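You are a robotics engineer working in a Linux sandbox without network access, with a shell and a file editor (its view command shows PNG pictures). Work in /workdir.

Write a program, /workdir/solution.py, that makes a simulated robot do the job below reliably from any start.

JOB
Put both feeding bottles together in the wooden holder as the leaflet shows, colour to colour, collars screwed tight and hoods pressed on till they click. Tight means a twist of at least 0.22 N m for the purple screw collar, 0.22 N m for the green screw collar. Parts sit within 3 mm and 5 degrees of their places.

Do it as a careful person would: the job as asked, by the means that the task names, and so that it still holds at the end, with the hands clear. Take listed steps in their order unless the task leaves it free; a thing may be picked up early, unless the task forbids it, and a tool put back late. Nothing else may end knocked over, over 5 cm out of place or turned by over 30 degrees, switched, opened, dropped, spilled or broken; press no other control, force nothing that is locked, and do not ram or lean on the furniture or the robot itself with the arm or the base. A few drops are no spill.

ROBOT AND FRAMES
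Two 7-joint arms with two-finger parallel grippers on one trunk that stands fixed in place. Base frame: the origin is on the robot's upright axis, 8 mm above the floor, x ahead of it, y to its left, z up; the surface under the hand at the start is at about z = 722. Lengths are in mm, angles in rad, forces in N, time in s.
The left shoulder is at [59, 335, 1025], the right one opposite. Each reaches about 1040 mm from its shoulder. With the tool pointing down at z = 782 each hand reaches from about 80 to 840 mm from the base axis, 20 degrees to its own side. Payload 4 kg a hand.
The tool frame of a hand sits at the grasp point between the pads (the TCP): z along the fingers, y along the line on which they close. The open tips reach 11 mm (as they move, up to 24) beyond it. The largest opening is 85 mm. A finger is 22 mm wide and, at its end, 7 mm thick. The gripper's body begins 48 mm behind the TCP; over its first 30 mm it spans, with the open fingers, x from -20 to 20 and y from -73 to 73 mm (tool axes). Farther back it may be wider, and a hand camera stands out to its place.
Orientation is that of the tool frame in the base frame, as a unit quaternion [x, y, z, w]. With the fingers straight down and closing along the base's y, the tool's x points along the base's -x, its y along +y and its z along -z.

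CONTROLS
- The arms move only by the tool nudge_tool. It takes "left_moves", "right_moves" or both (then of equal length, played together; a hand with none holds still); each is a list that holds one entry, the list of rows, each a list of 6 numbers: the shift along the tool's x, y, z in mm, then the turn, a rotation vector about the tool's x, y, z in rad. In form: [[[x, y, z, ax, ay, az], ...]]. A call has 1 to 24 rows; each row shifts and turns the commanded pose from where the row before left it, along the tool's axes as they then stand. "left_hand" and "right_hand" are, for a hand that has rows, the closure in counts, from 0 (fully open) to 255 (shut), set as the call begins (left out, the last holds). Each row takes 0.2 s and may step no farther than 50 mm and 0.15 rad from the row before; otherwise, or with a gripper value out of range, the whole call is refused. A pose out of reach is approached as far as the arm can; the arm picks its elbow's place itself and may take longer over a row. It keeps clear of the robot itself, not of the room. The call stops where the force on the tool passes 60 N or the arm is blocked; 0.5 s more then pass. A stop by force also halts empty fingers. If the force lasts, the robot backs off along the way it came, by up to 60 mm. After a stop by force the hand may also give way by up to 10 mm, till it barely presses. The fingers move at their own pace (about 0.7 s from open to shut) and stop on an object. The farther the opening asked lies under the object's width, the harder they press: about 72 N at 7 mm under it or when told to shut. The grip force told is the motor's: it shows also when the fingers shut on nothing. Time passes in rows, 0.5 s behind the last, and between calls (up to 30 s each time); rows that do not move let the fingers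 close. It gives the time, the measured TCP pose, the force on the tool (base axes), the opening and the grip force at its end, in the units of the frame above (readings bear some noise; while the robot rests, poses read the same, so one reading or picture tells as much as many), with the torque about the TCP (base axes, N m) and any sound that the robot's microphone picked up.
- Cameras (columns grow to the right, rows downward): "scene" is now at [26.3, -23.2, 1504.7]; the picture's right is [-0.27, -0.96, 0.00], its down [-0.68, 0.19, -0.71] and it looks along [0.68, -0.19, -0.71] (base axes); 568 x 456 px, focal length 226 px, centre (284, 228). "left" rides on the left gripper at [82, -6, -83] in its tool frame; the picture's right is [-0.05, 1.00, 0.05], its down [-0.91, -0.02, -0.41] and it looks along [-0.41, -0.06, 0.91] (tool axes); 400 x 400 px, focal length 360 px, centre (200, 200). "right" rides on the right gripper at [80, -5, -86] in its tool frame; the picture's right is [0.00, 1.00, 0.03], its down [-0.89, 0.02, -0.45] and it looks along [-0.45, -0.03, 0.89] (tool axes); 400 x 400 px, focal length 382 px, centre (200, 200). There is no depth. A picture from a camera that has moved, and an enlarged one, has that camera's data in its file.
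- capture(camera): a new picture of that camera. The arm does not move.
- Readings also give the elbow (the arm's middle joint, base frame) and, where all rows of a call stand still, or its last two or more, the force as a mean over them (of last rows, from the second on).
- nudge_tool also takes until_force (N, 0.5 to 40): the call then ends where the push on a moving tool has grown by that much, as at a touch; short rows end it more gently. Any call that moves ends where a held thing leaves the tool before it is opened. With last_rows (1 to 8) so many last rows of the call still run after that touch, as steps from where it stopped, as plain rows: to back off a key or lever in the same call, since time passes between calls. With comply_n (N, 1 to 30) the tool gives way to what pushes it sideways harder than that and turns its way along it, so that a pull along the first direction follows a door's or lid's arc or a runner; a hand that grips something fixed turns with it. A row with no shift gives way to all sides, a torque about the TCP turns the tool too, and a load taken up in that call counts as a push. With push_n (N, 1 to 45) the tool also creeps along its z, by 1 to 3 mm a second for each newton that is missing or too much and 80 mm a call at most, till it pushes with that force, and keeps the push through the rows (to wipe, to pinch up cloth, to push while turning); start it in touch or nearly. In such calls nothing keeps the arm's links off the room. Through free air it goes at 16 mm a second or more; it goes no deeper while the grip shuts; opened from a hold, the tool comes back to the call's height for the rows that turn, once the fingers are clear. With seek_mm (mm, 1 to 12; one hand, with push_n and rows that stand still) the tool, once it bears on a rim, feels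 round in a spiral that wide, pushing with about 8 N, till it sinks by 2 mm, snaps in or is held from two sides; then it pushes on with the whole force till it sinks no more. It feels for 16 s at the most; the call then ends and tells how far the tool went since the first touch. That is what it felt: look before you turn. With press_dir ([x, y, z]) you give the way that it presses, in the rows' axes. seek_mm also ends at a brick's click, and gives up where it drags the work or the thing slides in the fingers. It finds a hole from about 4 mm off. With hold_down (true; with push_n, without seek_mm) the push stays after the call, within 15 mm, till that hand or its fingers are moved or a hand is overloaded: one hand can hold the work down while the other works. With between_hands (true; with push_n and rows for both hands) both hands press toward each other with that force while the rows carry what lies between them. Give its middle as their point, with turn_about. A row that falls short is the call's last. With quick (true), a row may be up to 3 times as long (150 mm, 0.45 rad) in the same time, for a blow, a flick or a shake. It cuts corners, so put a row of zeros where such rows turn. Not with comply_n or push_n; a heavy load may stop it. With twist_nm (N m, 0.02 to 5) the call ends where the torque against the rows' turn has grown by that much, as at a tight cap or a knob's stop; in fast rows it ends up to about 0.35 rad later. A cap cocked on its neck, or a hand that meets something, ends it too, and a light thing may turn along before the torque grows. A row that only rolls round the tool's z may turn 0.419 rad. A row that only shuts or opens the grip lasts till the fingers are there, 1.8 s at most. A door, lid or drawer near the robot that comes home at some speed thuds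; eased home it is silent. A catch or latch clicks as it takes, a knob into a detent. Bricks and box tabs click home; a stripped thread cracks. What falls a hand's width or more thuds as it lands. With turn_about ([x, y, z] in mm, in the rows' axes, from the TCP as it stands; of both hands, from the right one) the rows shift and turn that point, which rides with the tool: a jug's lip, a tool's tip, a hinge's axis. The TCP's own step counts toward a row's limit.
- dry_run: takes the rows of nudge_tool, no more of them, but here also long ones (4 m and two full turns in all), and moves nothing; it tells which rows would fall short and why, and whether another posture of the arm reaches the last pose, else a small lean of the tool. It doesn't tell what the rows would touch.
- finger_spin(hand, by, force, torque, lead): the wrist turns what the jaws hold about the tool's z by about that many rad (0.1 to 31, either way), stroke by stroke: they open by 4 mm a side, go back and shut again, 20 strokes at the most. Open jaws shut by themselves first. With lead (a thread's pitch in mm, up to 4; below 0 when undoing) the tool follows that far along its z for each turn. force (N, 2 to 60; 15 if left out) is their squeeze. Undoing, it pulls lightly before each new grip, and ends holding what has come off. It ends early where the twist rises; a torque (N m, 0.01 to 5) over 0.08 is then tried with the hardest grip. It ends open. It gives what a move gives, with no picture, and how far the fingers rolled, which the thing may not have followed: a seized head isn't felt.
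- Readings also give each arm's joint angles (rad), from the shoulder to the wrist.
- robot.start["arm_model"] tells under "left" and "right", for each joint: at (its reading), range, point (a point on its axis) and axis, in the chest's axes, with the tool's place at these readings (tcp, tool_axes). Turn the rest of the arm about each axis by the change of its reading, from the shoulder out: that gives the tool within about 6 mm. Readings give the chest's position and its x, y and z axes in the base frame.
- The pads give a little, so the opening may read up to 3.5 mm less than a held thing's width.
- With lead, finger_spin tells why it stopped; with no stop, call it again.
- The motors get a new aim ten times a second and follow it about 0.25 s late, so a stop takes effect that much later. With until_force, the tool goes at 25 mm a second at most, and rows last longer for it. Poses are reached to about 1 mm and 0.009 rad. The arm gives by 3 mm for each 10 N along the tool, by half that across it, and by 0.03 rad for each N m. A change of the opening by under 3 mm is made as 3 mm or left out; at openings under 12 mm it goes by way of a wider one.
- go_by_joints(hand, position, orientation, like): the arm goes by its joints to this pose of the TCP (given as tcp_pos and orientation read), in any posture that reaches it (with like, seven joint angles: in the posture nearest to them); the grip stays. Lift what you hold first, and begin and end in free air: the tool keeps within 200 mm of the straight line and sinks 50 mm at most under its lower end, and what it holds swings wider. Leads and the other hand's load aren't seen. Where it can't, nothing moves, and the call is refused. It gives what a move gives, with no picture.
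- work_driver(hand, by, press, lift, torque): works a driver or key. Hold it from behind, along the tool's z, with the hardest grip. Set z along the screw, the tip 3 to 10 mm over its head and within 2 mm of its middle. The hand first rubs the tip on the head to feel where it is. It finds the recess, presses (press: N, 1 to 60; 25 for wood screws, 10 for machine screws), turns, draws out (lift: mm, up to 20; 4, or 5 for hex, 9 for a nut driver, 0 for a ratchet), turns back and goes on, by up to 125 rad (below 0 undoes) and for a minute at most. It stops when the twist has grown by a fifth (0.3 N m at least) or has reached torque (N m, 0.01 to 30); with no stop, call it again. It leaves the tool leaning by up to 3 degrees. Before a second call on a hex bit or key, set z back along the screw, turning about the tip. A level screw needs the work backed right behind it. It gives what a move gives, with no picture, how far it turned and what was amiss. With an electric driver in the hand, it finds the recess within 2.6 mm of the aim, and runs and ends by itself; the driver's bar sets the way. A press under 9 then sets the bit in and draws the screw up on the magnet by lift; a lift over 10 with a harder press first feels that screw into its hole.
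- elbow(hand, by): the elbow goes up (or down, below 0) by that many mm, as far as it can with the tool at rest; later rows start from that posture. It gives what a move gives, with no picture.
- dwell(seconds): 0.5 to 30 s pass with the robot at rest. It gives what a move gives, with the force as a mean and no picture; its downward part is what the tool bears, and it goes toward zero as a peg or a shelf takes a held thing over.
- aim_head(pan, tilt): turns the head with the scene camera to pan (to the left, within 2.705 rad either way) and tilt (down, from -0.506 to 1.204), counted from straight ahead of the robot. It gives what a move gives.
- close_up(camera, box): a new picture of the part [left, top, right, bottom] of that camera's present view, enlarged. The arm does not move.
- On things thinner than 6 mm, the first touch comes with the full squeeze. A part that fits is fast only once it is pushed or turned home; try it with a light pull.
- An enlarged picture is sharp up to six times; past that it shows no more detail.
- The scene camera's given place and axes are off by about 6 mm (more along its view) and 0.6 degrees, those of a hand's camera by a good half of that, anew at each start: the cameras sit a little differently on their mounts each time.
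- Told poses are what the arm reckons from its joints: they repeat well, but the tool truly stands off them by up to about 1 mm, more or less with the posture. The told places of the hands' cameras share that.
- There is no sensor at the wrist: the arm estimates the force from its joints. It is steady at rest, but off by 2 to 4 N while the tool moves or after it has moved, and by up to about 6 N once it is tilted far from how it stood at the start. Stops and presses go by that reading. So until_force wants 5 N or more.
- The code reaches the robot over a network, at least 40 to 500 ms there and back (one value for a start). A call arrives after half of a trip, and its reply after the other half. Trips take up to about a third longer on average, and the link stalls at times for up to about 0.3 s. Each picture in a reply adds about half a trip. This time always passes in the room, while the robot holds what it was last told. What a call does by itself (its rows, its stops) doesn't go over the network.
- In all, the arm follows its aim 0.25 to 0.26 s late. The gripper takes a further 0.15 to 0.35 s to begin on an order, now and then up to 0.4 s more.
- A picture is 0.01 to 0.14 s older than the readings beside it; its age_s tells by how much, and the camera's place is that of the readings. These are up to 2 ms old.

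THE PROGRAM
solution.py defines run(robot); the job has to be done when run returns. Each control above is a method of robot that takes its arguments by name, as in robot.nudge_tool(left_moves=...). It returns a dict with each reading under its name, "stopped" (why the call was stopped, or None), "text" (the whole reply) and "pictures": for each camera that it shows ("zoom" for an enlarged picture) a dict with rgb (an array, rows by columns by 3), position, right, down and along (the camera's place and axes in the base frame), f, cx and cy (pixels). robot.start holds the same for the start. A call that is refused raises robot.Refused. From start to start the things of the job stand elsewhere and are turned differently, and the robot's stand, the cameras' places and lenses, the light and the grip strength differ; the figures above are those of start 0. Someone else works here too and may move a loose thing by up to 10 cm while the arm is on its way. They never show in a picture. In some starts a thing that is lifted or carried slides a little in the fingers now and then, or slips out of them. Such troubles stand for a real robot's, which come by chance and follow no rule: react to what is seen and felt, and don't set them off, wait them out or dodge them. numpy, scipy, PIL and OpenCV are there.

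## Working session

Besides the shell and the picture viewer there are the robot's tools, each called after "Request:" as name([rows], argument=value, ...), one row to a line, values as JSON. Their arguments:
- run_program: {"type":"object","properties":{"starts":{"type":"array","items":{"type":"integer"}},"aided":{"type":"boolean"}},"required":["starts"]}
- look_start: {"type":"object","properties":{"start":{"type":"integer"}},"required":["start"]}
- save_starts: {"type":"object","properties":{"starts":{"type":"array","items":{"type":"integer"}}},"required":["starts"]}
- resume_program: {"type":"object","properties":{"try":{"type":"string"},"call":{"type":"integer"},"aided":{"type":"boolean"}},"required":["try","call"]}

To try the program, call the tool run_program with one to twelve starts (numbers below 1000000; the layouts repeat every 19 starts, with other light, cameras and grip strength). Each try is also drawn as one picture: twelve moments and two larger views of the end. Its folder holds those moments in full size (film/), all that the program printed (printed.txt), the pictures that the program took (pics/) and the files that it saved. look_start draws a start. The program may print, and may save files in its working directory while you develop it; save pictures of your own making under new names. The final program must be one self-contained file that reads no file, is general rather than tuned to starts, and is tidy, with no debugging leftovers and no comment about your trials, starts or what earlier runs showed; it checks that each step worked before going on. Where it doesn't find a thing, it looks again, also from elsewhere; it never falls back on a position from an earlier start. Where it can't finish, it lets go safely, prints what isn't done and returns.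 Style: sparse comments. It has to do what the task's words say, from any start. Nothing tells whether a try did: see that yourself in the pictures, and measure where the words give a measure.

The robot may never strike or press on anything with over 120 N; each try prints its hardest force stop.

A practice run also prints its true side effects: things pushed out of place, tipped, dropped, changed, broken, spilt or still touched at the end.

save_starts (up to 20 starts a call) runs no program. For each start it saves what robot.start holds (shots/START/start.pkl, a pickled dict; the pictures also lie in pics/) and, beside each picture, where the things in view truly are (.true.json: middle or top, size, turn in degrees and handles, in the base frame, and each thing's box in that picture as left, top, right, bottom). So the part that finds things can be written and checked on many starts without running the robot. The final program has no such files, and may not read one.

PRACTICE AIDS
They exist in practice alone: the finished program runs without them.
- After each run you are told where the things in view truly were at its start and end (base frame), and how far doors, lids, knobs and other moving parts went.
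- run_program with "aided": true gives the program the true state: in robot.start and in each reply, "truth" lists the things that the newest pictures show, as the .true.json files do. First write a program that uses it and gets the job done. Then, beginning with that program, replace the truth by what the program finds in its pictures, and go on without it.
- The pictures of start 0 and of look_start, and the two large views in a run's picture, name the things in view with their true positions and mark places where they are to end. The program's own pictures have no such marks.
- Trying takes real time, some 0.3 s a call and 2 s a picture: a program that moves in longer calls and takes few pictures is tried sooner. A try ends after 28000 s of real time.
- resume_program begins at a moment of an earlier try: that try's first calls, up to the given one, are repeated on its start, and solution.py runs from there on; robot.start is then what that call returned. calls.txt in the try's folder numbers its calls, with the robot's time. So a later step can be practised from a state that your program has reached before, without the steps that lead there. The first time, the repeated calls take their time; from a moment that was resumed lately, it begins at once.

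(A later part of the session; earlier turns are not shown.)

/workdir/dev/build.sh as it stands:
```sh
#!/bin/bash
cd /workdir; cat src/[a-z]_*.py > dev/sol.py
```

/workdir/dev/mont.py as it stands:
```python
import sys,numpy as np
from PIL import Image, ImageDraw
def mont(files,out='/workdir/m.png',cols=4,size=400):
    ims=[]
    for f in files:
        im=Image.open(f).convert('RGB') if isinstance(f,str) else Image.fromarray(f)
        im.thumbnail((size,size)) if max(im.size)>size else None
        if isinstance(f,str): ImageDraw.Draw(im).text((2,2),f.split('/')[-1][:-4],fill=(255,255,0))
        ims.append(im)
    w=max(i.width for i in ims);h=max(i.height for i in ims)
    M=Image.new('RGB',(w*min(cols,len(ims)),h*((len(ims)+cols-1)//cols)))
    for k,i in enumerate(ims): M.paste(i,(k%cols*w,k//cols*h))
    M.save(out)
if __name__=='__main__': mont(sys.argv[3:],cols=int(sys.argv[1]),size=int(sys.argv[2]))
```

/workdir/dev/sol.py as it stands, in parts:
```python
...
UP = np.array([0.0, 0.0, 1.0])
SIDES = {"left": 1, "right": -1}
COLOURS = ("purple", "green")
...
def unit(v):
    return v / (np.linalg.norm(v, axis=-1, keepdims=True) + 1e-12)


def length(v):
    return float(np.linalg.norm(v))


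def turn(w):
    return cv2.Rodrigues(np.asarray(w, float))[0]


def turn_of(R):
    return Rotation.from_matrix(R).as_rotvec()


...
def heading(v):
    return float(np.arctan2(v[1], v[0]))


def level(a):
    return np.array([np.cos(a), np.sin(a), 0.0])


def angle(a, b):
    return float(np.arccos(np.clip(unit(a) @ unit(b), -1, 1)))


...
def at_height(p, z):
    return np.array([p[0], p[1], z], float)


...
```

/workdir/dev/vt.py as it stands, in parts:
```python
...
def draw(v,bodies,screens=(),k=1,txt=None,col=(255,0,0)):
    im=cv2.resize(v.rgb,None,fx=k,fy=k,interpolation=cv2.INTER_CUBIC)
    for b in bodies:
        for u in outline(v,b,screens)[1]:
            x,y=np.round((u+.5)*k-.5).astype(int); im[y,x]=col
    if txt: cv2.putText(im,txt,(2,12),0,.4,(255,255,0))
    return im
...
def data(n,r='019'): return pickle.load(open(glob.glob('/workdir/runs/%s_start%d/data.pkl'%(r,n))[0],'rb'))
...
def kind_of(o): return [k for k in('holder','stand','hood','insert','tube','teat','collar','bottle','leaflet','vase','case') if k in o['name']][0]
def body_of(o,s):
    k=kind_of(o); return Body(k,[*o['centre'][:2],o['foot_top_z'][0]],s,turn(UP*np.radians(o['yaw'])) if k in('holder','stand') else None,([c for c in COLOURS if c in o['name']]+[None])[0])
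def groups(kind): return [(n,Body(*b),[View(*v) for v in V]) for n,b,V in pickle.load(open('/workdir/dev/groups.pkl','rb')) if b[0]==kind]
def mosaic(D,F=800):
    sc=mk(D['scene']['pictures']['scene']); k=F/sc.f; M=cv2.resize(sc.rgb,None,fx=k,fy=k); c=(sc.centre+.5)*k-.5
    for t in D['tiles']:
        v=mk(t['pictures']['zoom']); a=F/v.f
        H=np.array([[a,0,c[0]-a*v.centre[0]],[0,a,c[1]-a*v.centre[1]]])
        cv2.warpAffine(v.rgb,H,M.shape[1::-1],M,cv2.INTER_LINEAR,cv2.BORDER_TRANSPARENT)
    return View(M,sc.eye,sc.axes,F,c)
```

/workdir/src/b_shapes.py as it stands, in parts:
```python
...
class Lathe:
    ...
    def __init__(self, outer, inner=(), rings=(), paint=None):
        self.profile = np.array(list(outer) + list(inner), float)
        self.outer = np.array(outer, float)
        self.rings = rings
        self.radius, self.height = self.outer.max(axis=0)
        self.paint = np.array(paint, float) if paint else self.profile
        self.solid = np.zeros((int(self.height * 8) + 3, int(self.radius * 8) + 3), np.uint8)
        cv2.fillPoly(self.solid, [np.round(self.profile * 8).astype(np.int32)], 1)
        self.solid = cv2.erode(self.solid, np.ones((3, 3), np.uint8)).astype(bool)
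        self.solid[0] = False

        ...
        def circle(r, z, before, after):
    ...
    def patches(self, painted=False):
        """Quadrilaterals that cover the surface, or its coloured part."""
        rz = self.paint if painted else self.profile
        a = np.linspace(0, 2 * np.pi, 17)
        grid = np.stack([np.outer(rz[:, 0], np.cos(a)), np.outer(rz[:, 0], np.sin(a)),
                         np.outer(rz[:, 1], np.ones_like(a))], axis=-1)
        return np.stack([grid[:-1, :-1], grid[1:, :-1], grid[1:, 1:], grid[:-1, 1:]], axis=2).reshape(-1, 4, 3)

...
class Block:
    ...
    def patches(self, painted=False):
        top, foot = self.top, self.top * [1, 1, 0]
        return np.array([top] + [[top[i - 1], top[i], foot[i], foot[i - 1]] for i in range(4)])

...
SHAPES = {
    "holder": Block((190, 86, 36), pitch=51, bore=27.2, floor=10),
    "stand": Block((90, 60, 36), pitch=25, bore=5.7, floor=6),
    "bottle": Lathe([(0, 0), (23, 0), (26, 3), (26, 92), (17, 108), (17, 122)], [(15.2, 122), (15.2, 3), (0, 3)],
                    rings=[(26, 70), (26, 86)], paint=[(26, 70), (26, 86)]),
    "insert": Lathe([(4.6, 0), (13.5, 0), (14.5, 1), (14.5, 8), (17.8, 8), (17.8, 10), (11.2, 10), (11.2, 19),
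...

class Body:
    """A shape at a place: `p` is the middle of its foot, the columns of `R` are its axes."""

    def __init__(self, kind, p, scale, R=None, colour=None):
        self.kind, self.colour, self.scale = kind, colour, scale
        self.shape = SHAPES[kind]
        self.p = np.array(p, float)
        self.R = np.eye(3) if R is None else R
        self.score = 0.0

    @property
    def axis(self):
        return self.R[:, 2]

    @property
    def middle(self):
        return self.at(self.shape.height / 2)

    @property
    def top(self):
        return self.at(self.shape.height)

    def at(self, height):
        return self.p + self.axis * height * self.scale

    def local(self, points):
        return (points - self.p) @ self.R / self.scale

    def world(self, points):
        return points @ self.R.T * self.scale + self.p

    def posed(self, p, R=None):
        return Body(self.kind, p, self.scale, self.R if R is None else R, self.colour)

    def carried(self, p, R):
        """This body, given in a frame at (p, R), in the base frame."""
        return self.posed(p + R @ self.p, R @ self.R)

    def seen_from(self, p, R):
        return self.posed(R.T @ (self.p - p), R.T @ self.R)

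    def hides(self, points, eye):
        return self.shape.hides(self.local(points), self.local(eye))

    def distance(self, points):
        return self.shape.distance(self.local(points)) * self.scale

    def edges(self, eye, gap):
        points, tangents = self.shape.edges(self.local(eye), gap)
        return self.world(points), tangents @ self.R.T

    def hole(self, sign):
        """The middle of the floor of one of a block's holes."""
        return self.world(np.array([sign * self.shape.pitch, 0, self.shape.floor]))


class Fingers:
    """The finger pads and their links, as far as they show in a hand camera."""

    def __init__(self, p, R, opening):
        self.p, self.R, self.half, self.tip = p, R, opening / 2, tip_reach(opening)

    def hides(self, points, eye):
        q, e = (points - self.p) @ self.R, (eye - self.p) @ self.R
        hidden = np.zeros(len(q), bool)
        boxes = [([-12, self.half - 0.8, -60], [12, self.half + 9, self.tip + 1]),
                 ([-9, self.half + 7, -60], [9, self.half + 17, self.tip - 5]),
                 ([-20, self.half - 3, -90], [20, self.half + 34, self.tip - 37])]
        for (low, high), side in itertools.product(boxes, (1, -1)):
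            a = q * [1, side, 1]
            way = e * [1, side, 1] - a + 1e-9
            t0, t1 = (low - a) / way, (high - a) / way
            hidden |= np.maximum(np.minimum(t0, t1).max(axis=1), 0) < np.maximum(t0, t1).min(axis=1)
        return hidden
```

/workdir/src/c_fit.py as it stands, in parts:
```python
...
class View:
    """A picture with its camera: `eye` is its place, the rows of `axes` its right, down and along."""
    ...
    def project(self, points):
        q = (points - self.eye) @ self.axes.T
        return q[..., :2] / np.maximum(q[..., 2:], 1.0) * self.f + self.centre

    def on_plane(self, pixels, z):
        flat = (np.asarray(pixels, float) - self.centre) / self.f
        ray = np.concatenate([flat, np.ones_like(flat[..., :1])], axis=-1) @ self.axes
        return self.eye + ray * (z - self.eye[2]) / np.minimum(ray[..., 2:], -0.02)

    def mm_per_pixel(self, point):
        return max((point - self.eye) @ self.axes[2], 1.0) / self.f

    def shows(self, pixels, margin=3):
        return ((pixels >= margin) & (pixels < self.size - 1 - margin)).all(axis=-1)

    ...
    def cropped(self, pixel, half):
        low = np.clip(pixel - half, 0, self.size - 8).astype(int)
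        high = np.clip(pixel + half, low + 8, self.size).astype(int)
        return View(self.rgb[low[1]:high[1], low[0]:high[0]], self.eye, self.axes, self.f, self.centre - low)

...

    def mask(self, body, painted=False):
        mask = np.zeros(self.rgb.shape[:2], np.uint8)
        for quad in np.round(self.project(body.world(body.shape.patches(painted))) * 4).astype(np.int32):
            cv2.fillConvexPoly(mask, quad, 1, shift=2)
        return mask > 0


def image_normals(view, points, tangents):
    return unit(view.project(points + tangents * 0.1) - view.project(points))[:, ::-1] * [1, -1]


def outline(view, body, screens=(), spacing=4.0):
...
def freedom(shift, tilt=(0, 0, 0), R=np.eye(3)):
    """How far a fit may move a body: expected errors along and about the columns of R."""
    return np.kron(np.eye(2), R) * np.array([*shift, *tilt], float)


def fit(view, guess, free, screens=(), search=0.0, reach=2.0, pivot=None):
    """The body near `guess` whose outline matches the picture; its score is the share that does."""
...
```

View /workdir/m.png

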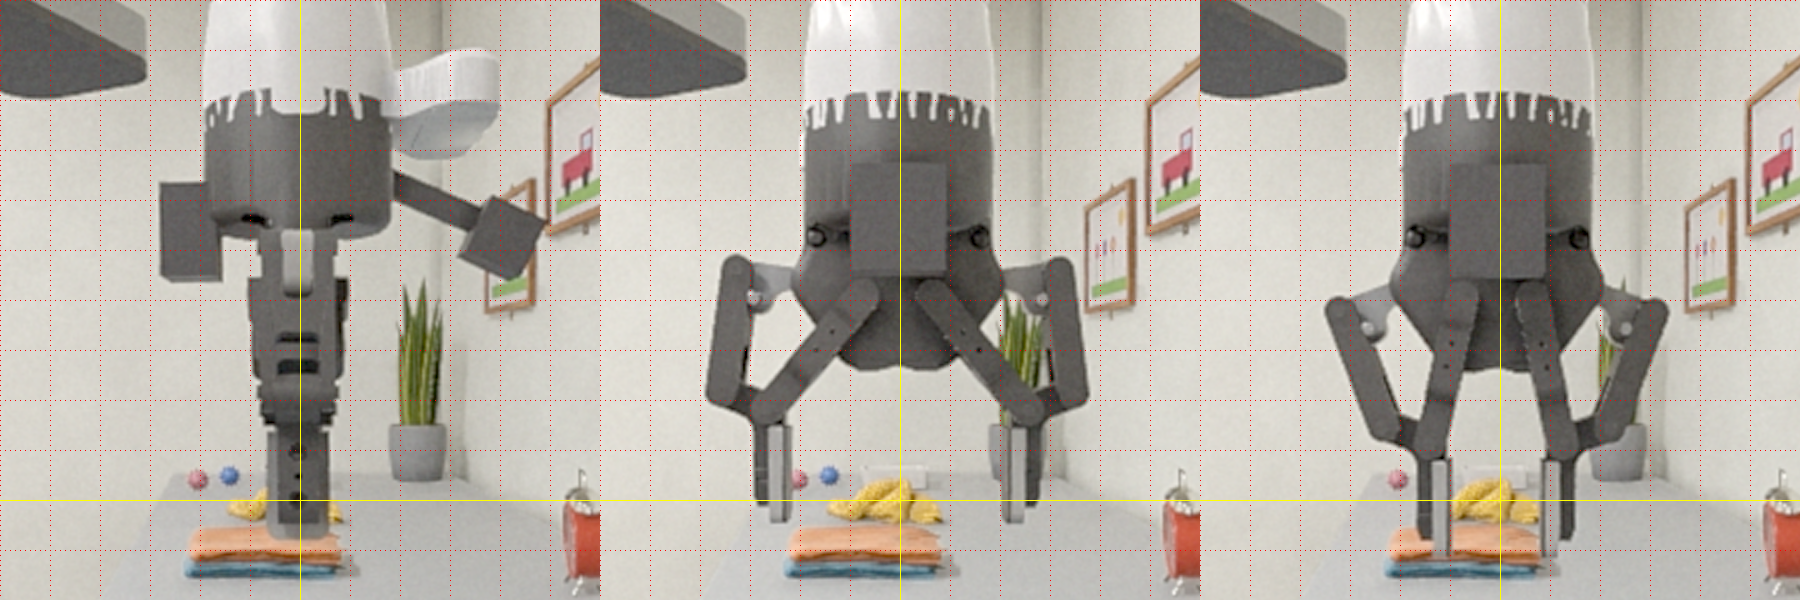

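```bash
cd /workdir && for r in 017 018; do sed -n '/^def run/,$p' runs/${r}_start0/solution.py | head -40; done; grep -h "STOP\|stopped\|twist" runs/01[678]_start0/printed.txt | cut -c1-330 | tail -4; cd dev; cat > t1.py <<'E'
from vt import *
D=data(22,'020')
for h,sg in SIDES.items():
  for o,r,z in D[h+'_more'][::2]+[(0,D['start'],0)]:
    q=np.array(r[h+'_joint angles'])*[-sg,1,sg,1,sg,1,sg]; R=np.eye(3); p=np.array([60,335.*sg,1024.6])
    for k,L in enumerate((420.8,314.4,309.5)):
        R=R@turn(UP*q[2*k])@turn([0,q[2*k+1],0]); p=p+R[:,2]*L
    R=R@turn(UP*(q[6]+np.pi))
    print(h,q,p-r[h+'_tcp_pos'],turn_of(R.T@Rotation.from_quat(r[h+'_orientation']).as_matrix()))
E
python3 t1.py
```

```text
def run(robot):
    b=B(robot)
    h='right'; H=np.array([676.1,-244.5]); top=849.3
    known=set(robot.start)
    def call(name,show=False,**k):
        b.n+=1; b.r=getattr(robot,name)(**k)
        new={k:v for k,v in b.r.items() if k not in known and 'mean' not in k and 'allow' not in k and 'stopped' not in k}
        if new: print(b.n,new)
        return b.r
    b.call=call
    def tr(m=''): print(b.n,m,b.r['right_tcp_pos'],b.r['right_contact_force'][2],b.r['right_ft_torque'][2],b.r['left_ft_torque'][2],b.r['right_joint angles'][6],[(o['centre'][2],o['yaw']) for o in b.r['truth'] if np.hypot(*(o['centre'][:2]-H))<60 and o['name'][-6:] in('bottle','collar')],(b.r['stopped'] or '')[10:18])
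    b.grip(h,cnt(58)); z=872.5
    b.move(h,[*H,z],tool(.3))
    R=tool(-.52,1.4); g=np.array([*H,802])-R[:,2]*8
    gbj(b,'left',[560,150,1000],tool(-.52,1.4))
    b.move('left',g-R[:,2]*70+[0,0,100],R); b.move('left',g-R[:,2]*70,R); b.move('left',g,R);print(b.r['left_tcp_pos'],g,b.r['left_joint angles'],b.r['stopped']); b.grip('left',255)
    robot.close_up(camera='scene',box=[200,140,400,300])
    for i in range(12):
        b.move(h,[*H,z],tool(.3)); b.grip(h,255)
        b.rows(h,[[0,0,0.07,0,0,.14]]*12,twist_nm=.3); tr('run'); z-=.8
        if b.r['stopped']: break
        b.grip(h,cnt(58))
    b.grip(h,cnt(58)); b.move(h,[*H,z+.5],tool(.3)); b.grip(h,255)
    for t in (.3,.3,.4,.4,.5,.5,.6,.7,.8,.9,1,1.2,1.5):
        b.rows(h,[[0,0,0.,0,0,.03]]*14,twist_nm=t); tr(t)
        if not b.r['stopped']: b.grip(h,cnt(58)); b.move(h,[*H,z+.5],tool(.3)); b.grip(h,255)
def run(robot):
    b=B(robot)
    h='right'; H=np.array([676.1,-244.5]); top=849.3
    known=set(robot.start)
    def call(name,show=False,**k):
        b.n+=1; b.r=getattr(robot,name)(**k)
        new={k:v for k,v in b.r.items() if k not in known and 'mean' not in k and 'allow' not in k and 'stopped' not in k}
        if new: print(b.n,new)
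        return b.r
    b.call=call
    def tr(m=''): print(b.n,m,b.r['right_tcp_pos'],b.r['right_contact_force'],b.r['right_grip_force'],b.r['right_grip_width'],[(o['centre'],o['foot_top_z'],o['tilt']) for o in b.r['truth'] if np.hypot(*(o['centre'][:2]-H))<60 and o['name'][-4:] in('hood',)],(b.r['stopped'] or '')[10:18])
    b.grip(h,cnt(65)); b.move(h,[*H,1000],tool(0))
    b.grip('left',0); R=tool(-.52,1.4); g=np.array([*H,802])-R[:,2]*8
    b.move('left',g-R[:,2]*70,R); b.move('left',g-R[:,2]*70+[0,0,100],R); b.move('left',[600,200,1000],R)
    b.move(h,[526,-506,1000],tool(0)); b.move(h,[526,-506,752]); b.grip(h,cnt(39)); b.move(h,[526,-506,1000]); b.move(h,[*H,1000]); b.move(h,[*H,940]); b.move(h,[*H,935])
    for f in (6,6,10,15,20,25,30,35,40):
        b.move(h,[*H,860],until_force=f,step=5); tr(f)
    b.grip(h,cnt(65)); b.move(h,[*H,950]); tr(); b.grip(h,255)
    robot.close_up(camera='right',box=[100,100,300,300])
    for f in (6,10,20,30,40):
        b.move(h,[*H,890],until_force=f,step=5); tr(f)
    b.move(h,[*H,950]); tr()
left [-0.2   0.66  0.02  1.18 -0.02  0.88  0.02] [ 0.12  6.19 -0.35] [-0.  0. -0.]
left [-0.55  0.62  0.    1.34  0.    1.18 -0.46] [ 1.02  6.87 -0.41] [-0.  0. -0.]
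left [-0.15  0.26 -0.05  2.02  0.02  0.44 -0.  ] [ 0.74  6.07 -0.92] [-0.  0.  0.]
left [ 0.19  0.79  0.02  1.12 -0.3   1.43 -0.92] [-0.51  6.14 -0.4 ] [-0.  0. -0.]
left [-0.12  0.39 -0.59  1.43  0.22  1.39  2.43] [ 6.05  3.38 -3.18] [-0. -0. -0.]
right [ 0.31 -0.01  0.14  2.14  0.01  0.6  -0.03] [ 2.43 -5.66  0.11] [ 0. -0.  0.]
right [-0.01  0.56 -0.    1.37  0.28  1.43  0.86] [ 0.11 -5.8   0.7 ] [-0.  0.  0.]
right [-0.31  0.93 -0.04  0.75  0.03  1.46  0.45] [-1.02 -5.97 -0.25] [0. 0. 0.]
right [ 0.22  0.22  0.02  2.05  0.01  0.45 -0.02] [ 0.19 -5.57 -0.03] [-0.  0.  0.]
right [-0.15  0.76 -0.01  1.16  0.3   1.44  0.91] [ 0.08 -6.06  0.68] [-0. -0.  0.]
right [-0.19  0.3  -0.01  1.94  0.01  0.9   0.43] [-0.41 -6.22 -0.55] [-0.  0.  0.]
right [-0.98  0.98 -0.03  0.93  0.36  1.85  0.51] [-0.54 -5.45 -0.06] [ 0. -0.  0.]
right [-0.38  0.56  1.07  1.4  -0.48  1.46 -2.46] [11.13 -4.46 -6.23] [-0. -0.  0.]
```

```bash
cd /workdir
python3 - <<'E'
s=open('src/b_shapes.py').read()
a=s.index('class Body:'); b=s.index('class Fingers')
s=s[:a]+'''class Body:
    """A shape at a place: `p` is the middle of its foot, the columns of `R` are its axes."""

    def __init__(self, kind, p, scale, R=None, colour=None, squash=1.0):
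        self.kind, self.colour, self.scale, self.squash = kind, colour, scale, squash
        self.shape = SHAPES[kind]
        self.p = np.array(p, float)
        self.R = np.eye(3) if R is None else R
        self.stretch = scale * np.array([1, squash, 1])
        self.score = 0.0

    @property
    def sort(self):
        return self.kind, self.colour

    @property
    def axis(self):
        return self.R[:, 2]

    @property
    def lean(self):
        return angle(self.axis, UP)

    @property
    def middle(self):
        return self.at(self.shape.height / 2)

    @property
    def span(self):
        """The radius of a ball round the middle that holds the body."""
        return self.scale * np.hypot(self.shape.radius, self.shape.height / 2)

    @property
    def surface(self):
        return self.world(self.shape.patches()).reshape(-1, 3)

    def at(self, height):
        return self.p + self.axis * height * self.scale

    def local(self, points):
        return (points - self.p) @ self.R / self.stretch

    def world(self, points):
        return (points * self.stretch) @ self.R.T + self.p

    def posed(self, p, R=None):
        return Body(self.kind, p, self.scale, self.R if R is None else R, self.colour, self.squash)

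    def turned(self, R, pivot):
        return self.posed(pivot + R @ (self.p - pivot), R @ self.R)

    def resting(self, z):
        """This body, raised or lowered till it touches the level z."""
        return self.posed(self.p + UP * (z - self.surface[:, 2].min()))

    def carried(self, p, R):
        """This body, given in a frame at (p, R), in the base frame."""
        return self.posed(p + R @ self.p, R @ self.R)

    def seen_from(self, p, R):
        return self.posed(R.T @ (self.p - p), R.T @ self.R)

    def hides(self, points, eye):
        way = unit(eye - points)
        near = np.linalg.norm(np.cross(self.middle - points, way), axis=1) < self.span
        near[near] = self.shape.hides(self.local(points[near]), self.local(eye))
        return near

    def distance(self, points):
        return self.shape.distance(self.local(points)) * self.scale

    def edges(self, eye, gap):
        points, tangents = self.shape.edges(self.local(eye), gap)
        return self.world(points), unit(tangents * self.stretch) @ self.R.T

    def hole(self, sign):
        """The middle of the floor of one of a block's holes."""
        return self.world(np.array([sign * self.shape.pitch, 0, self.shape.floor]))


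'''+s[b:]
s=s.replace('''        self.paint = np.array(paint, float) if paint else self.profile
''','''        self.paint = np.array(paint or [*self.profile, outer[0]], float)
''').replace("rz = self.paint if painted else self.profile","rz = self.paint if painted else np.vstack([self.profile, self.profile[0]])")
open('src/b_shapes.py','w').write(s)
s=open('src/c_fit.py').read()
a=s.index('    def mask(self'); b=s.index('def image_normals')
s=s[:a]+'''    def mask(self, body, painted=False):
        mask = np.zeros(self.size[::-1], np.uint8)
        quads = body.world(body.shape.patches(painted))
        facing = np.cross(quads[:, 3] - quads[:, 1], quads[:, 2] - quads[:, 0])
        quads = quads[np.sum(facing * (self.eye - quads[:, 0]), axis=1) > 0]
        for quad in np.round(np.clip(self.project(quads), -4000, 4000) * 4).astype(np.int32):
            cv2.fillConvexPoly(mask, quad, 1, shift=2)
        return mask > 0


'''+s[b:]
open('src/c_fit.py','w').write(s)
s=open('src/b_shapes.py').read()
s=s.replace("return np.array([top] + [[top[i - 1], top[i], foot[i], foot[i - 1]] for i in range(4)])","return np.array([top[::-1]] + [[top[i - 1], top[i], foot[i], foot[i - 1]] for i in range(4)])")
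open('src/b_shapes.py','w').write(s)
E
cat > src/d_find.py <<'E'


# ---------------------------------------------------------------- finding parts

# Log red/green, log blue/green and log brightness, each less that of the table top.
TINTS = [("table", 0, 0, 0), ("table", 0, 0, -0.4), ("grey", 0.17, -0.1, 0.2), ("dark", 0.2, -0.11, -0.8),
         ("white", 0.27, -0.23, 0.45), ("wood", 0.41, -0.55, 0.1), ("blue", -0.33, 0.16, 0),
         ("purple", 0.57, 0.43, -0.1), ("purple", 0.35, 0.16, 0),
         ("green", -0.51, -0.55, -0.25), ("green", -0.18, -0.36, -0.1)]
PAINTS = {"holder": "wood", "teat": "wood", "insert": "white", "tube": "blue"}
# The leans at which a part comes to rest when it has fallen over.
FALLEN = {"bottle": [1.571], "insert": [np.pi, 1.13, 2.2], "tube": [1.534], "teat": [1.876],
          "collar": [np.pi, 1.571], "hood": [np.pi, 1.571]}
HEADINGS = np.arange(24) * np.pi / 12


def disc(radius):
    return cv2.getStructuringElement(cv2.MORPH_ELLIPSE, (2 * max(1, int(radius)) + 1,) * 2)


def grown(mask, radius):
    return cv2.dilate(mask.astype(np.uint8), disc(radius)) > 0


def opened(mask, radius):
    return cv2.morphologyEx(mask.astype(np.uint8), cv2.MORPH_OPEN, disc(radius)) > 0


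def blobs(mask, least):
    """The pixels (x, y) of each connected patch of at least that area, the largest first."""
    count, labels, stats, _ = cv2.connectedComponentsWithStats(mask.astype(np.uint8))
    large = [k for k in range(1, count) if stats[k, cv2.CC_STAT_AREA] >= least]
    return sorted((np.argwhere(labels == k)[:, ::-1] for k in large), key=len, reverse=True)


class Sighting:
    """A view of the table with its pixels sorted by colour; `bare` are points that mostly show the top."""

    def __init__(self, view, bare):
        self.view = view
        r, g, b = np.log(cv2.GaussianBlur(view.rgb, (0, 0), 0.8).astype(np.float32) + 8).transpose(2, 0, 1)
        tint = np.stack([r - g, b - g, (r + g + b) / 3], axis=-1)
        bare = bare[view.shows(view.project(bare))]
        tint -= np.median(self.sample(tint, bare), axis=0)
        self.nearest = np.argmin([(tint - np.float32(t[1:])) ** 2 @ np.float32([1, 1, 0.1]) for t in TINTS], axis=0)
        self.grain = view.mm_per_pixel(bare.mean(axis=0))

    def sample(self, image, points):
        x, y = np.moveaxis(np.clip(self.view.project(points) + 0.5, 0, self.view.size - 1).astype(int), -1, 0)
        return image[y, x]

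    def painted(self, paint):
        return np.array([t[0] == paint for t in TINTS])[self.nearest]

    def covered(self, bodies):
        mask = np.zeros(self.nearest.shape, bool)
        for body in bodies:
            mask |= self.view.mask(body)
        return mask

    def rim(self, z):
        """The outline of the table top."""
        top = blobs(opened(self.painted("table"), 8 / self.grain), 1)[0]
        return self.view.on_plane(cv2.convexHull(top.astype(np.int32))[:, 0], z)[:, :2].astype(np.float32)

    def matched(self, evidence, body, blob):
        """The body, slid over the table to where its colour agrees best with a patch, and how well."""
        view = self.view
        pixel, z = blob.mean(axis=0), body.middle[2]
        body = body.posed(body.p + view.on_plane(pixel, z) - body.middle)
        fine = view.mm_per_pixel(body.middle)
        half = int((1.3 * body.span + 6) / fine)
        blank = np.zeros((2 * half + 1, 2 * half + 1, 3), np.uint8)
        inner = View(blank, view.eye, view.axes, view.f, view.centre - pixel + half).mask(body, painted=True)
        around = grown(inner, 5 / fine) & ~grown(inner, 1)
        pattern = inner / (inner.sum() + 1) - 0.5 * around / (around.sum() + 1)
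        reach = int(min(np.ptp(blob, axis=0).max() / 2, 60 / fine) + 25 / fine)
        window = cv2.getRectSubPix(evidence, (2 * (half + reach) + 1,) * 2, tuple(map(float, pixel)))
        _, merit, _, where = cv2.minMaxLoc(cv2.matchTemplate(window, pattern.astype(np.float32), cv2.TM_CCORR))
        return merit, body.posed(body.p + view.on_plane(pixel + where - reach, z) - body.middle)

    def find(self, table, wanted, known):
        """Bodies of the wanted sorts, the clearest first. The known ones explain what they cover."""
        wanted, found = list(wanted), []
        paper = opened(ndimage.binary_fill_holes(grown(self.painted("white"), 2)), 40 / self.grain)
        covered = grown(self.covered(known), 2 / self.grain)
        for bar, paint in itertools.product((1.5, 1.25, 1.0, 0.85), ("wood", *COLOURS, "blue", "white")):
            painted = self.painted(paint)
            for blob in blobs(opened(painted & ~covered, 1), 90 / self.grain ** 2):
                sorts = {s for s in wanted if PAINTS.get(s[0], s[1]) == paint}
                if not sorts or table.inset(self.view.on_plane(blob.mean(axis=0), table.z + 30)) < -30:
                    continue
                evidence = np.where(covered, 0, np.where(painted, 1, -0.6)).astype(np.float32)
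                evidence[[0, -1]] = evidence[:, [0, -1]] = 0
                trials = [self.matched(evidence, b, blob) for s in sorts for b in table.poses(*s, fallen=bar < 1.5)]
                trials = [(merit, b) for merit, b in trials
                          if merit > bar - 0.6 and table.inset(b.middle) > 0 and not self.sample(paper, b.p)]
                trials.sort(key=lambda t: 0.1 * (t[1].lean > 0) - t[0])
                trials = [(merit, fit(self.view, b, sliding(b, 6, 0.5), known + found, search=6, reach=4))
                          for merit, b in trials[:5]]
                merits = [merit + b.score - 0.05 * (b.lean > 0.3) for merit, b in trials]
                if trials and max(merits) > bar:
                    body = trials[np.argmax(merits)][1]
                    wanted.remove(body.sort)
                    found.append(body)
                    covered |= grown(self.view.mask(body), 2 / self.grain)
        return found

    def find_stand(self, table, tubes, screens):
        """The block that these tubes stand in."""
        pitch = SHAPES["stand"].pitch * table.scale
        ways = [heading(tubes[1].p - tubes[0].p)] if len(tubes) > 1 else HEADINGS
        guesses = [Body("stand", at_height(tubes[0].p, table.z) + level(a) * pitch, table.scale, turn(UP * a))
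                   for a in ways]
        return max((fit(self.view, g, sliding(g, 1, 0.5), screens, reach=5) for g in guesses), key=lambda b: b.score)


def sliding(body, across, up):
    """The freedom of a body that rests on something level."""
    spins = isinstance(body.shape, Block) or 0.3 < body.lean < 2.8
    return freedom((across, across, up), (0.004, 0.004, 0.1 * spins))
E
cat > src/e_table.py <<'E'


# ---------------------------------------------------------------- the table

ORDER = ("bottle", "insert", "tube", "teat", "collar", "hood")
# Height of each part's foot over the bottle's foot: as it is put on, and screwed or pressed home.
PUT_ON = {"bottle": 0, "insert": 114, "tube": 44, "teat": 124, "collar": 118, "hood": 129.3}
HOME = {**PUT_ON, "collar": 110.3, "hood": 122.3}
CELL = 10.0
CELLS = np.stack(np.meshgrid(np.arange(200, 1300, CELL), np.arange(-900, 900, CELL), np.arange(0, 500, CELL),
                             indexing="ij"), axis=-1)


def sort_of(kind, colour):
    return kind, None if kind in PAINTS else colour


class Table:
    """What is known of the table and the things on it."""

    def __init__(self):
        self.z, self.scale = 728.0, 1.0
        self.rim = self.holder = self.stand = self.clutter = None
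        self.loose = []
        self.stacks = {colour: [] for colour in COLOURS}

    def bodies(self, but=()):
        every = [self.holder, self.stand, *self.loose, *self.stacked()]
        return [b for b in every if b and b not in but]

    def stacked(self):
        return [b for stack in self.stacks.values() for b in stack]

    def inset(self, p):
        return cv2.pointPolygonTest(self.rim, (float(p[0]), float(p[1])), True)

    def bare_points(self):
        points = CELLS[::2, ::2, 0].reshape(-1, 3) + UP * self.z
        if self.rim is None:
            return points[(abs(points[:, :2] - [600, -50]) < [170, 400]).all(axis=1)]
        return points[[self.inset(p) > 20 for p in points]]

    def poses(self, kind, colour, fallen):
        """The ways in which a thing may rest on the table."""
        upright = Body(kind, UP * self.z, self.scale, colour=colour)
        if kind == "holder":
            return [upright.posed(upright.p, turn(UP * a)) for a in HEADINGS / 2]
        poses = [upright.posed(upright.at(SHAPES["stand"].floor)) if kind == "tube" else upright]
        for lean in FALLEN[kind] if fallen else ():
            lying = upright.posed(upright.p, turn([0, lean, 0])).resting(self.z)
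            poses += [lying.turned(turn(UP * a), lying.p) for a in (HEADINGS if lean < 3 else [0])]
        return poses

    def seat(self, kind, colour, heights=PUT_ON):
        """Where a part's foot goes."""
        foot, stack = self.holder.hole(1 if colour == "purple" else -1), self.stacks[colour]
        below = [b for b in stack if b.kind not in (kind, "tube")]
        return at_height(below[-1].middle if below else foot, foot[2] + heights[kind] * self.scale)

    def move_holder(self, holder):
        """Takes the holder's new place, with what stands in it. Its x axis starts out to the left."""
        old = self.holder if self.stacked() else None
        if holder.R[:, 0] @ (old.R[:, 0] if old else [0, 1, 0]) < 0:
            holder = holder.turned(turn(UP * np.pi), holder.p)
        self.holder = holder.posed(at_height(holder.p, self.z), turn(UP * heading(holder.R[:, 0])))
        for stack in self.stacks.values():
            stack[:] = [b.seen_from(old.p, old.R).carried(self.holder.p, self.holder.R) for b in stack]

    def missing(self, known):
        sorts = [sort_of(kind, colour) for kind in ORDER for colour in COLOURS]
        for body in known:
            if body.sort in sorts:
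                sorts.remove(body.sort)
        return sorts

    def take_in(self, view, held=()):
        """Renews the map from a view of the whole table; what is hidden now stays where it was."""
        sighting = Sighting(view, self.bare_points())
        self.rim = sighting.rim(self.z)
        if self.stacked():
            for holder in sighting.find(self, [("holder", None)], []):
                if length(holder.p - self.holder.p) > 8:
                    self.move_holder(holder)
            known, wanted = [self.holder, *self.stacked()], []
        else:
            known, wanted = [], [("holder", None)]
        found = sighting.find(self, wanted + self.missing([*known, *held]), known)
        remembered, self.loose = self.loose, [b for b in found if b.kind != "holder"]
        for holder in set(found) - set(self.loose):
            self.move_holder(holder)
        covered = sighting.covered(self.bodies())
        for body in remembered:
            apart = all(length(body.middle - b.middle) > 25 for b in self.loose)
            if apart and body.sort in self.missing([*self.bodies(), *held]) and covered[view.mask(body)].mean() > 0.3:
                self.loose.append(body)
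        tubes = [b for b in self.loose if b.kind == "tube" and b.lean < 0.3]
        if tubes:
            self.stand = sighting.find_stand(self, tubes, self.bodies(but=[self.stand]))
        self.map_clutter(sighting)

    def map_clutter(self, sighting):
        """Whatever else stands on the table is taken to fill the space that it hides."""
        other = ~sighting.painted("table") & ~grown(sighting.covered(self.bodies()), 5 / sighting.grain)
        filled = sighting.sample(opened(other, 24 / sighting.grain), CELLS + UP * self.z)
        filled[..., 0] &= np.array([[self.inset(p) > 10 for p in row] for row in CELLS[:, :, 0]])
        filled = np.logical_and.accumulate(filled & (CELLS[..., 2] < 290), axis=2)
        filled[-1, -1, 0] = True
        self.clutter = ndimage.distance_transform_edt(~filled) * CELL - CELL / 2

    def clearance(self, balls, but=()):
        """The least gap between balls (x, y, z, radius) and the things on the table."""
        points, radii = balls[:, :3], balls[:, 3]
        cells = (points - CELLS[0, 0, 0] - UP * self.z) / CELL
        gap = (ndimage.map_coordinates(self.clutter, cells.T, order=1, mode="nearest") - radii).min()
        for body in self.bodies(but):
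            if (np.linalg.norm(points - body.middle, axis=1) - radii).min() - body.span < min(gap, 80):
                gap = min(gap, (body.distance(points) - radii).min())
        return min(gap, 80)

    def free_spots(self, but=()):
        """Bare places that both hands reach, the best first."""
        spots = [np.array([x, y, self.z]) for x in range(420, 660, 20) for y in range(-240, 241, 20)]

        def merit(spot):
            room = self.clearance(np.array([[*spot, 0]]), but)
            return min(room, self.inset(spot) - 20) - 0.1 * length(spot[:2] - [500, 0])

        return sorted(spots, key=merit, reverse=True)
E
cd dev; ./build.sh; cat > t9.py <<'E'
from vt import *
import time
ims=[]
for n in range(19,27):
    D=data(n); T=D['scene']['truth']; s=T[0]['size'][0]/190; v=mosaic(D); tz=T[0]['foot_top_z'][0]
    v=v.cropped(v.project(np.array([720,-60,730.])),np.array([720,330]))
    t=Table(); t.scale=s; t0=time.time(); t.take_in(v); dt=time.time()-t0
    TB=[body_of(o,s) for o in T if kind_of(o) in SHAPES]; E=[]
    for b in t.bodies():
        c=[x.p-b.p for x in TB if x.sort==b.sort]
        if c: E.append(min(c,key=length)[:2])
    E=np.array(E); print(n,'%.1fs'%dt,'missing',t.missing(t.bodies()),'mean',E.mean(0),'max',abs(E-E.mean(0)).max(0),' '.join('%s%.2f%s'%(b.kind[:2],b.score,'!'*(b.lean>.3)) for b in t.bodies()))
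    im=draw(v,t.bodies()); P=CELLS[t.clutter<0]+UP*t.z; P=P[P[:,2]<t.z+5]
    for u in v.project(P).astype(int): cv2.circle(im,tuple(map(int,u)),1,(255,255,0))
    cv2.polylines(im,[v.project(np.c_[t.rim,np.full(len(t.rim),t.z)]).astype(np.int32)],True,(0,255,0)); ims.append(im)
mont(ims,cols=3,size=640)
E
python3 t9.py
```

```text
19 3.0s missing [] mean [18.11  9.9 ] max [2.98 8.11] st0.79 ho0.62 co0.70 bo0.72 ho0.64 co0.70 bo0.74 in0.79 in0.77 te0.70 te0.70 tu0.64 tu0.66
20 2.9s missing [] mean [ -7.25 -16.08] max [114.33 195.82] st0.84 te0.81 te0.73 ho0.67 co0.74 bo0.83 ho0.69 co0.76 bo0.77 in0.78 in0.80 tu0.69 tu0.33!
21 1.4s missing [] mean [11.7   3.33] max [5.6  2.89] ho0.00 st0.80 te0.72 te0.67 bo0.77 co0.75 ho0.65 co0.79 bo0.75 in0.79 in0.77 tu0.67 tu0.66 ho0.69
22 1.2s missing [] mean [13.94 -2.15] max [8.52 5.54] ho0.00 st0.74 te0.81 te0.80 ho0.62 co0.73 bo0.71 ho0.66 co0.71 bo0.63 in0.81 in0.81 tu0.71 tu0.67
23 1.4s missing [] mean [-5.85  8.45] max [11.01  2.82] ho0.00 st0.93 te0.74 te0.74 ho0.65 co0.75 bo0.78 co0.76 bo0.78 in0.85 ho0.64 tu0.64 tu0.68 in0.40!
24 1.5s missing [] mean [-5.44  2.96] max [1.87 6.28] ho0.00 st0.79 te0.70 te0.70 ho0.71 co0.77 bo0.74 ho0.65 co0.75 bo0.67 in0.80 in0.79 tu0.69 tu0.70
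25 1.3s missing [] mean [ 0.7  -3.84] max [16.2   5.27] ho0.00 st0.82 te0.67 te0.73 ho0.72 co0.75 bo0.72 ho0.62 bo0.72 in0.78 in0.80 tu0.66 tu0.67 co0.44!
26 1.2s missing [] mean [-0.69  5.27] max [4.14 5.69] ho0.00 st0.69 te0.69 te0.68 ho0.65 co0.74 bo0.67 ho0.56 co0.71 bo0.63 in0.79 in0.78 tu0.66 tu0.66
```

View /workdir/m.png

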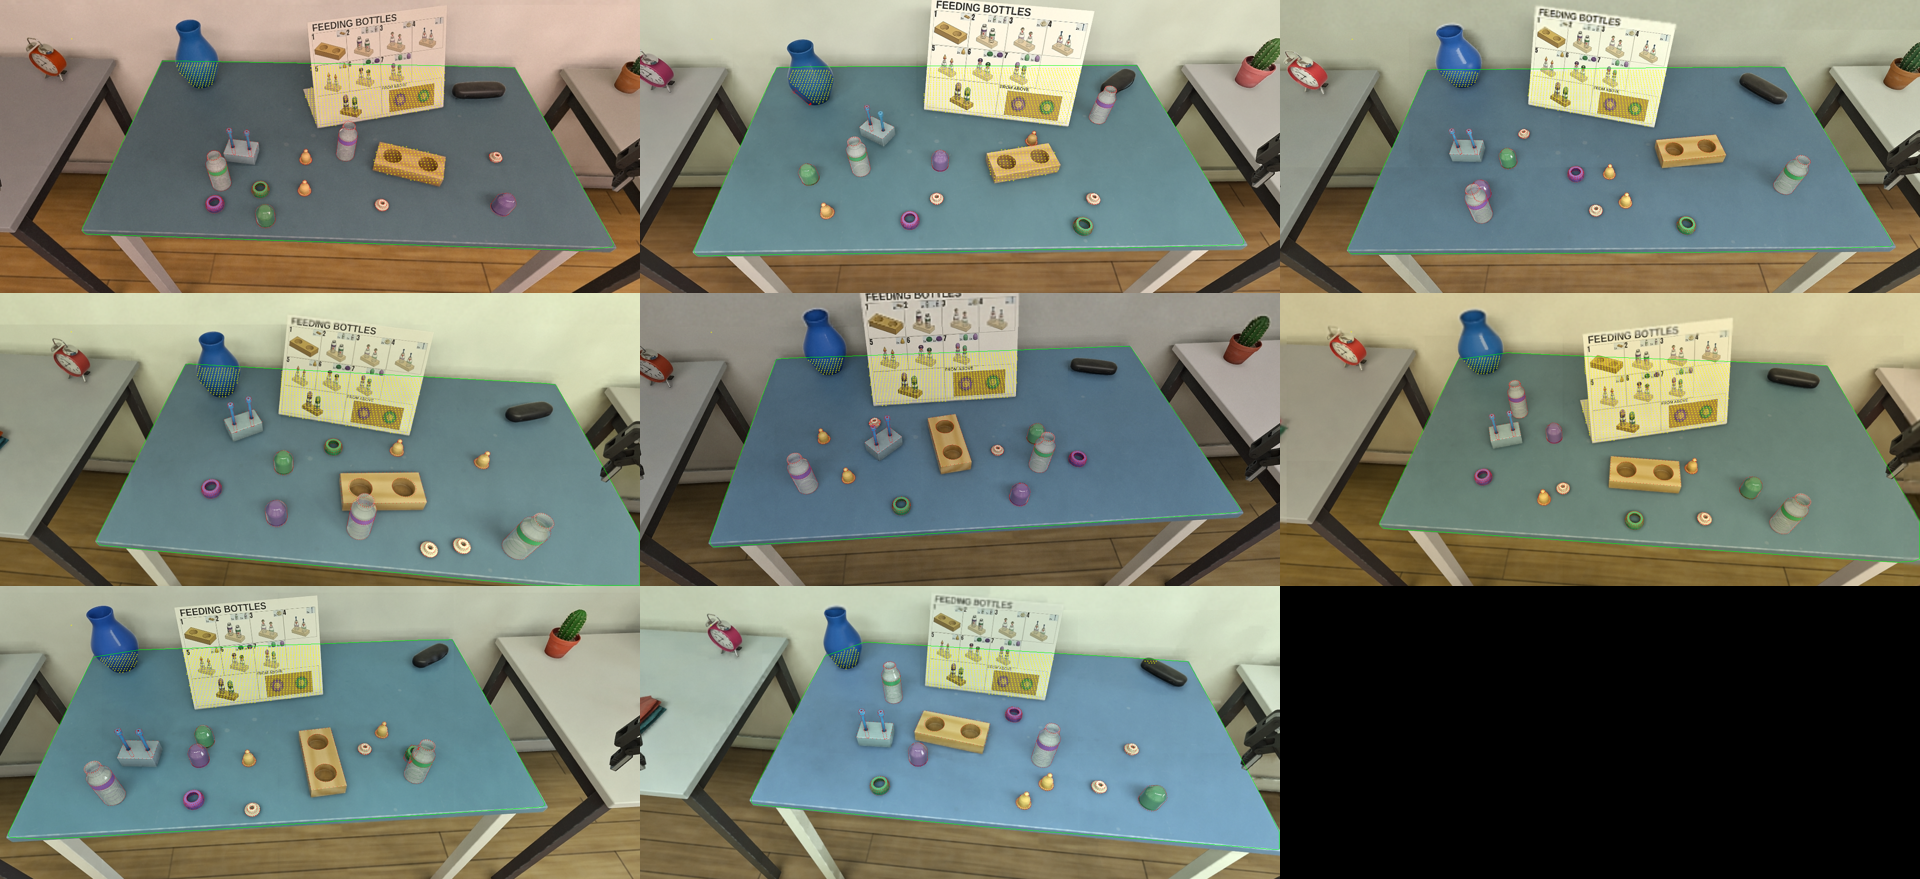

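```bash
cd /workdir/dev; cat > t1.py <<'E'
from vt import *
ims=[]
pal=np.array([(40,60,90),(30,40,70),(128,128,128),(0,0,0),(255,255,255),(230,160,40),(0,150,255),(200,0,255),(150,60,200),(0,255,0),(60,170,60)],np.uint8)
for n in (19,20,26):
    D=data(n); v=mosaic(D); v=v.cropped(v.project(np.array([720,-60,730.])),np.array([520,250]))
    t=Table(); S=Sighting(v,t.bare_points()); ims.append(pal[S.nearest])
mont(ims,cols=3,size=640)
E
python3 t1.py
```

```text
(no output)
```

View /workdir/m.png

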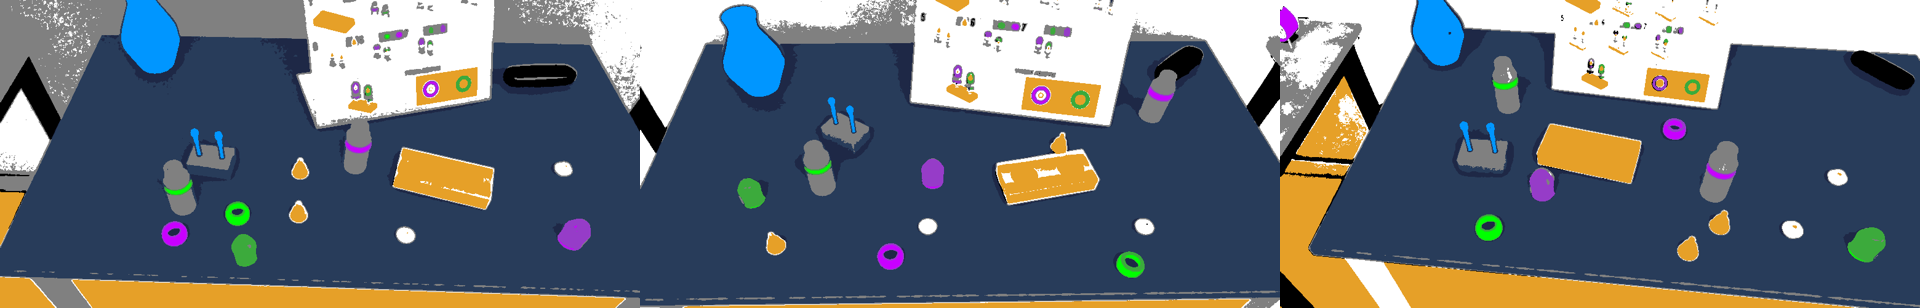

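```bash
cd /workdir && python3 - <<'E'
s=open('src/d_find.py').read()
s=s.replace('("wood", 0.41, -0.55, 0.1)','("wood", 0.42, -0.51, 0.15)')
s=s.replace('''        paper = opened(ndimage.binary_fill_holes(grown(self.painted("white"), 2)), 40 / self.grain)
        covered = grown(self.covered(known), 2 / self.grain)
''','''        paper = self.paper(table)
        covered = grown(self.covered(known) | opened(self.painted("blue"), 20 / self.grain), 2 / self.grain)
''')
s=s.replace('''    def matched(self''','''    def paper(self, table):
        """Where the leaflet is, whose pictures look like the parts."""
        mask = np.zeros(self.nearest.shape, np.uint8)
        for blob in blobs(opened(self.painted("white"), 2 / self.grain), 4000 / self.grain ** 2):
            inside = [p for p in blob[::len(blob) // 1500 + 1] if table.inset(self.view.on_plane(p, table.z)) > 40]
            if len(inside) > 2:
                cv2.fillConvexPoly(mask, cv2.convexHull(np.int32(inside)), 1)
        return mask > 0

    def matched(self''')
s=s.replace("def find(self, table, wanted, known):","def find(self, table, wanted, known):").replace("fallen=bar < 1.5)]","fallen=bar < 1.5)]")
s=s.replace("merit + b.score - 0.05 * (b.lean > 0.3)","merit + b.score - 0.12 * (b.lean > 0.3)").replace("0.1 * (t[1].lean > 0) - t[0]","0.3 * (t[1].lean > 0.3) - t[0]")
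open('src/d_find.py','w').write(s)
E
cd dev; ./build.sh; python3 t9.py | cut -c1-200; sed -i 's/t.scale=s;/t.scale=1;/' t9.py; python3 t9.py | cut -c1-200;  sed -i 's/t.scale=1;/t.scale=s;/' t9.py
```

```text
19 1.3s missing [] mean [18.19  9.66] max [2.91 7.86] ho0.00 st0.79 te0.70 te0.70 ho0.62 co0.70 bo0.72 ho0.64 co0.70 bo0.74 in0.79 in0.77 tu0.64 tu0.66
20 1.5s missing [] mean [3.03 1.82] max [3.84 3.67] ho0.00 st0.92 te0.73 ho0.67 co0.74 bo0.83 ho0.69 co0.76 bo0.77 in0.78 in0.80 te0.83 tu0.69 tu0.70
21 1.4s missing [] mean [11.7   3.33] max [5.6  2.89] ho0.00 st0.80 te0.72 te0.67 bo0.77 co0.75 ho0.65 co0.79 bo0.75 in0.79 in0.77 tu0.67 tu0.66 ho0.69
22 1.1s missing [] mean [13.94 -2.16] max [8.52 5.53] ho0.00 st0.74 te0.80 te0.80 ho0.62 co0.73 bo0.71 ho0.66 co0.71 bo0.63 in0.81 in0.81 tu0.71 tu0.67
23 1.5s missing [] mean [-6.92  8.13] max [2.68 2.45] ho0.00 st0.93 te0.74 te0.74 ho0.65 co0.75 bo0.78 co0.76 bo0.78 in0.85 ho0.64 tu0.64 tu0.68 in0.79
24 1.5s missing [] mean [-5.44  2.96] max [1.87 6.28] ho0.00 st0.79 te0.70 te0.70 ho0.71 co0.77 bo0.74 ho0.65 co0.75 bo0.67 in0.80 in0.79 tu0.69 tu0.70
25 1.3s missing [] mean [-0.56 -3.22] max [2.27 3.65] ho0.00 st0.82 te0.67 te0.72 ho0.72 co0.75 bo0.72 ho0.62 bo0.72 in0.78 in0.80 tu0.66 tu0.67 co0.74
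26 1.1s missing [] mean [-0.69  5.27] max [4.14 5.69] ho0.00 st0.69 te0.69 te0.68 ho0.65 co0.74 bo0.67 ho0.56 co0.71 bo0.63 in0.79 in0.78 tu0.66 tu0.66
19 2.6s missing [] mean [18.96  9.48] max [6.17 8.87] ho0.00 st0.40 co0.54 bo0.43 co0.53 in0.68 te0.58 te0.60 ho0.44 ho0.54 bo0.43 in0.66 tu0.62 tu0.63
20 2.5s missing [] mean [5.2 2.5] max [5.29 4.72] ho0.00 st0.44 te0.63 ho0.48 co0.57 bo0.47 co0.58 in0.69 in0.69 te0.64 ho0.52 bo0.50 tu0.66 tu0.65
21 3.1s missing [] mean [13.59  3.83] max [9.7  6.54] ho0.00 st0.37 co0.50 te0.45 te0.45 bo0.38 ho0.39 co0.48 bo0.33 in0.55 in0.58 tu0.55 tu0.56 ho0.69
22 1.6s missing [] mean [11.84 -2.28] max [6.54 5.97] ho0.00 st0.34 te0.55 te0.57 ho0.65 co0.57 bo0.50 ho0.63 co0.58 bo0.51 in0.53 in0.56 tu0.71 tu0.71
23 1.7s missing [] mean [-7.66  7.66] max [22.74  6.76] ho0.00 st0.24 te0.70 te0.69 ho0.57 co0.70 bo0.62 co0.71 bo0.61 in0.81 ho0.58 in0.66 tu0.64 tu0.45
24 2.5s missing [] mean [-3.27  2.92] max [3.43 4.3 ] ho0.00 st0.47 te0.56 te0.59 co0.55 bo0.42 co0.57 in0.71 in0.72 ho0.45 ho0.42 bo0.44 tu0.63 tu0.64
25 1.2s missing [] mean [-1.45 -3.86] max [4.17 5.27] ho0.00 st0.57 te0.56 te0.61 ho0.74 co0.60 bo0.57 ho0.65 bo0.59 in0.68 in0.74 tu0.63 tu0.68 co0.66
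26 1.1s missing [] mean [-2.02  5.43] max [3.55 4.21] ho0.00 st0.63 te0.61 te0.59 ho0.65 co0.73 bo0.61 ho0.62 co0.73 bo0.61 in0.72 in0.72 tu0.67 tu0.65
```

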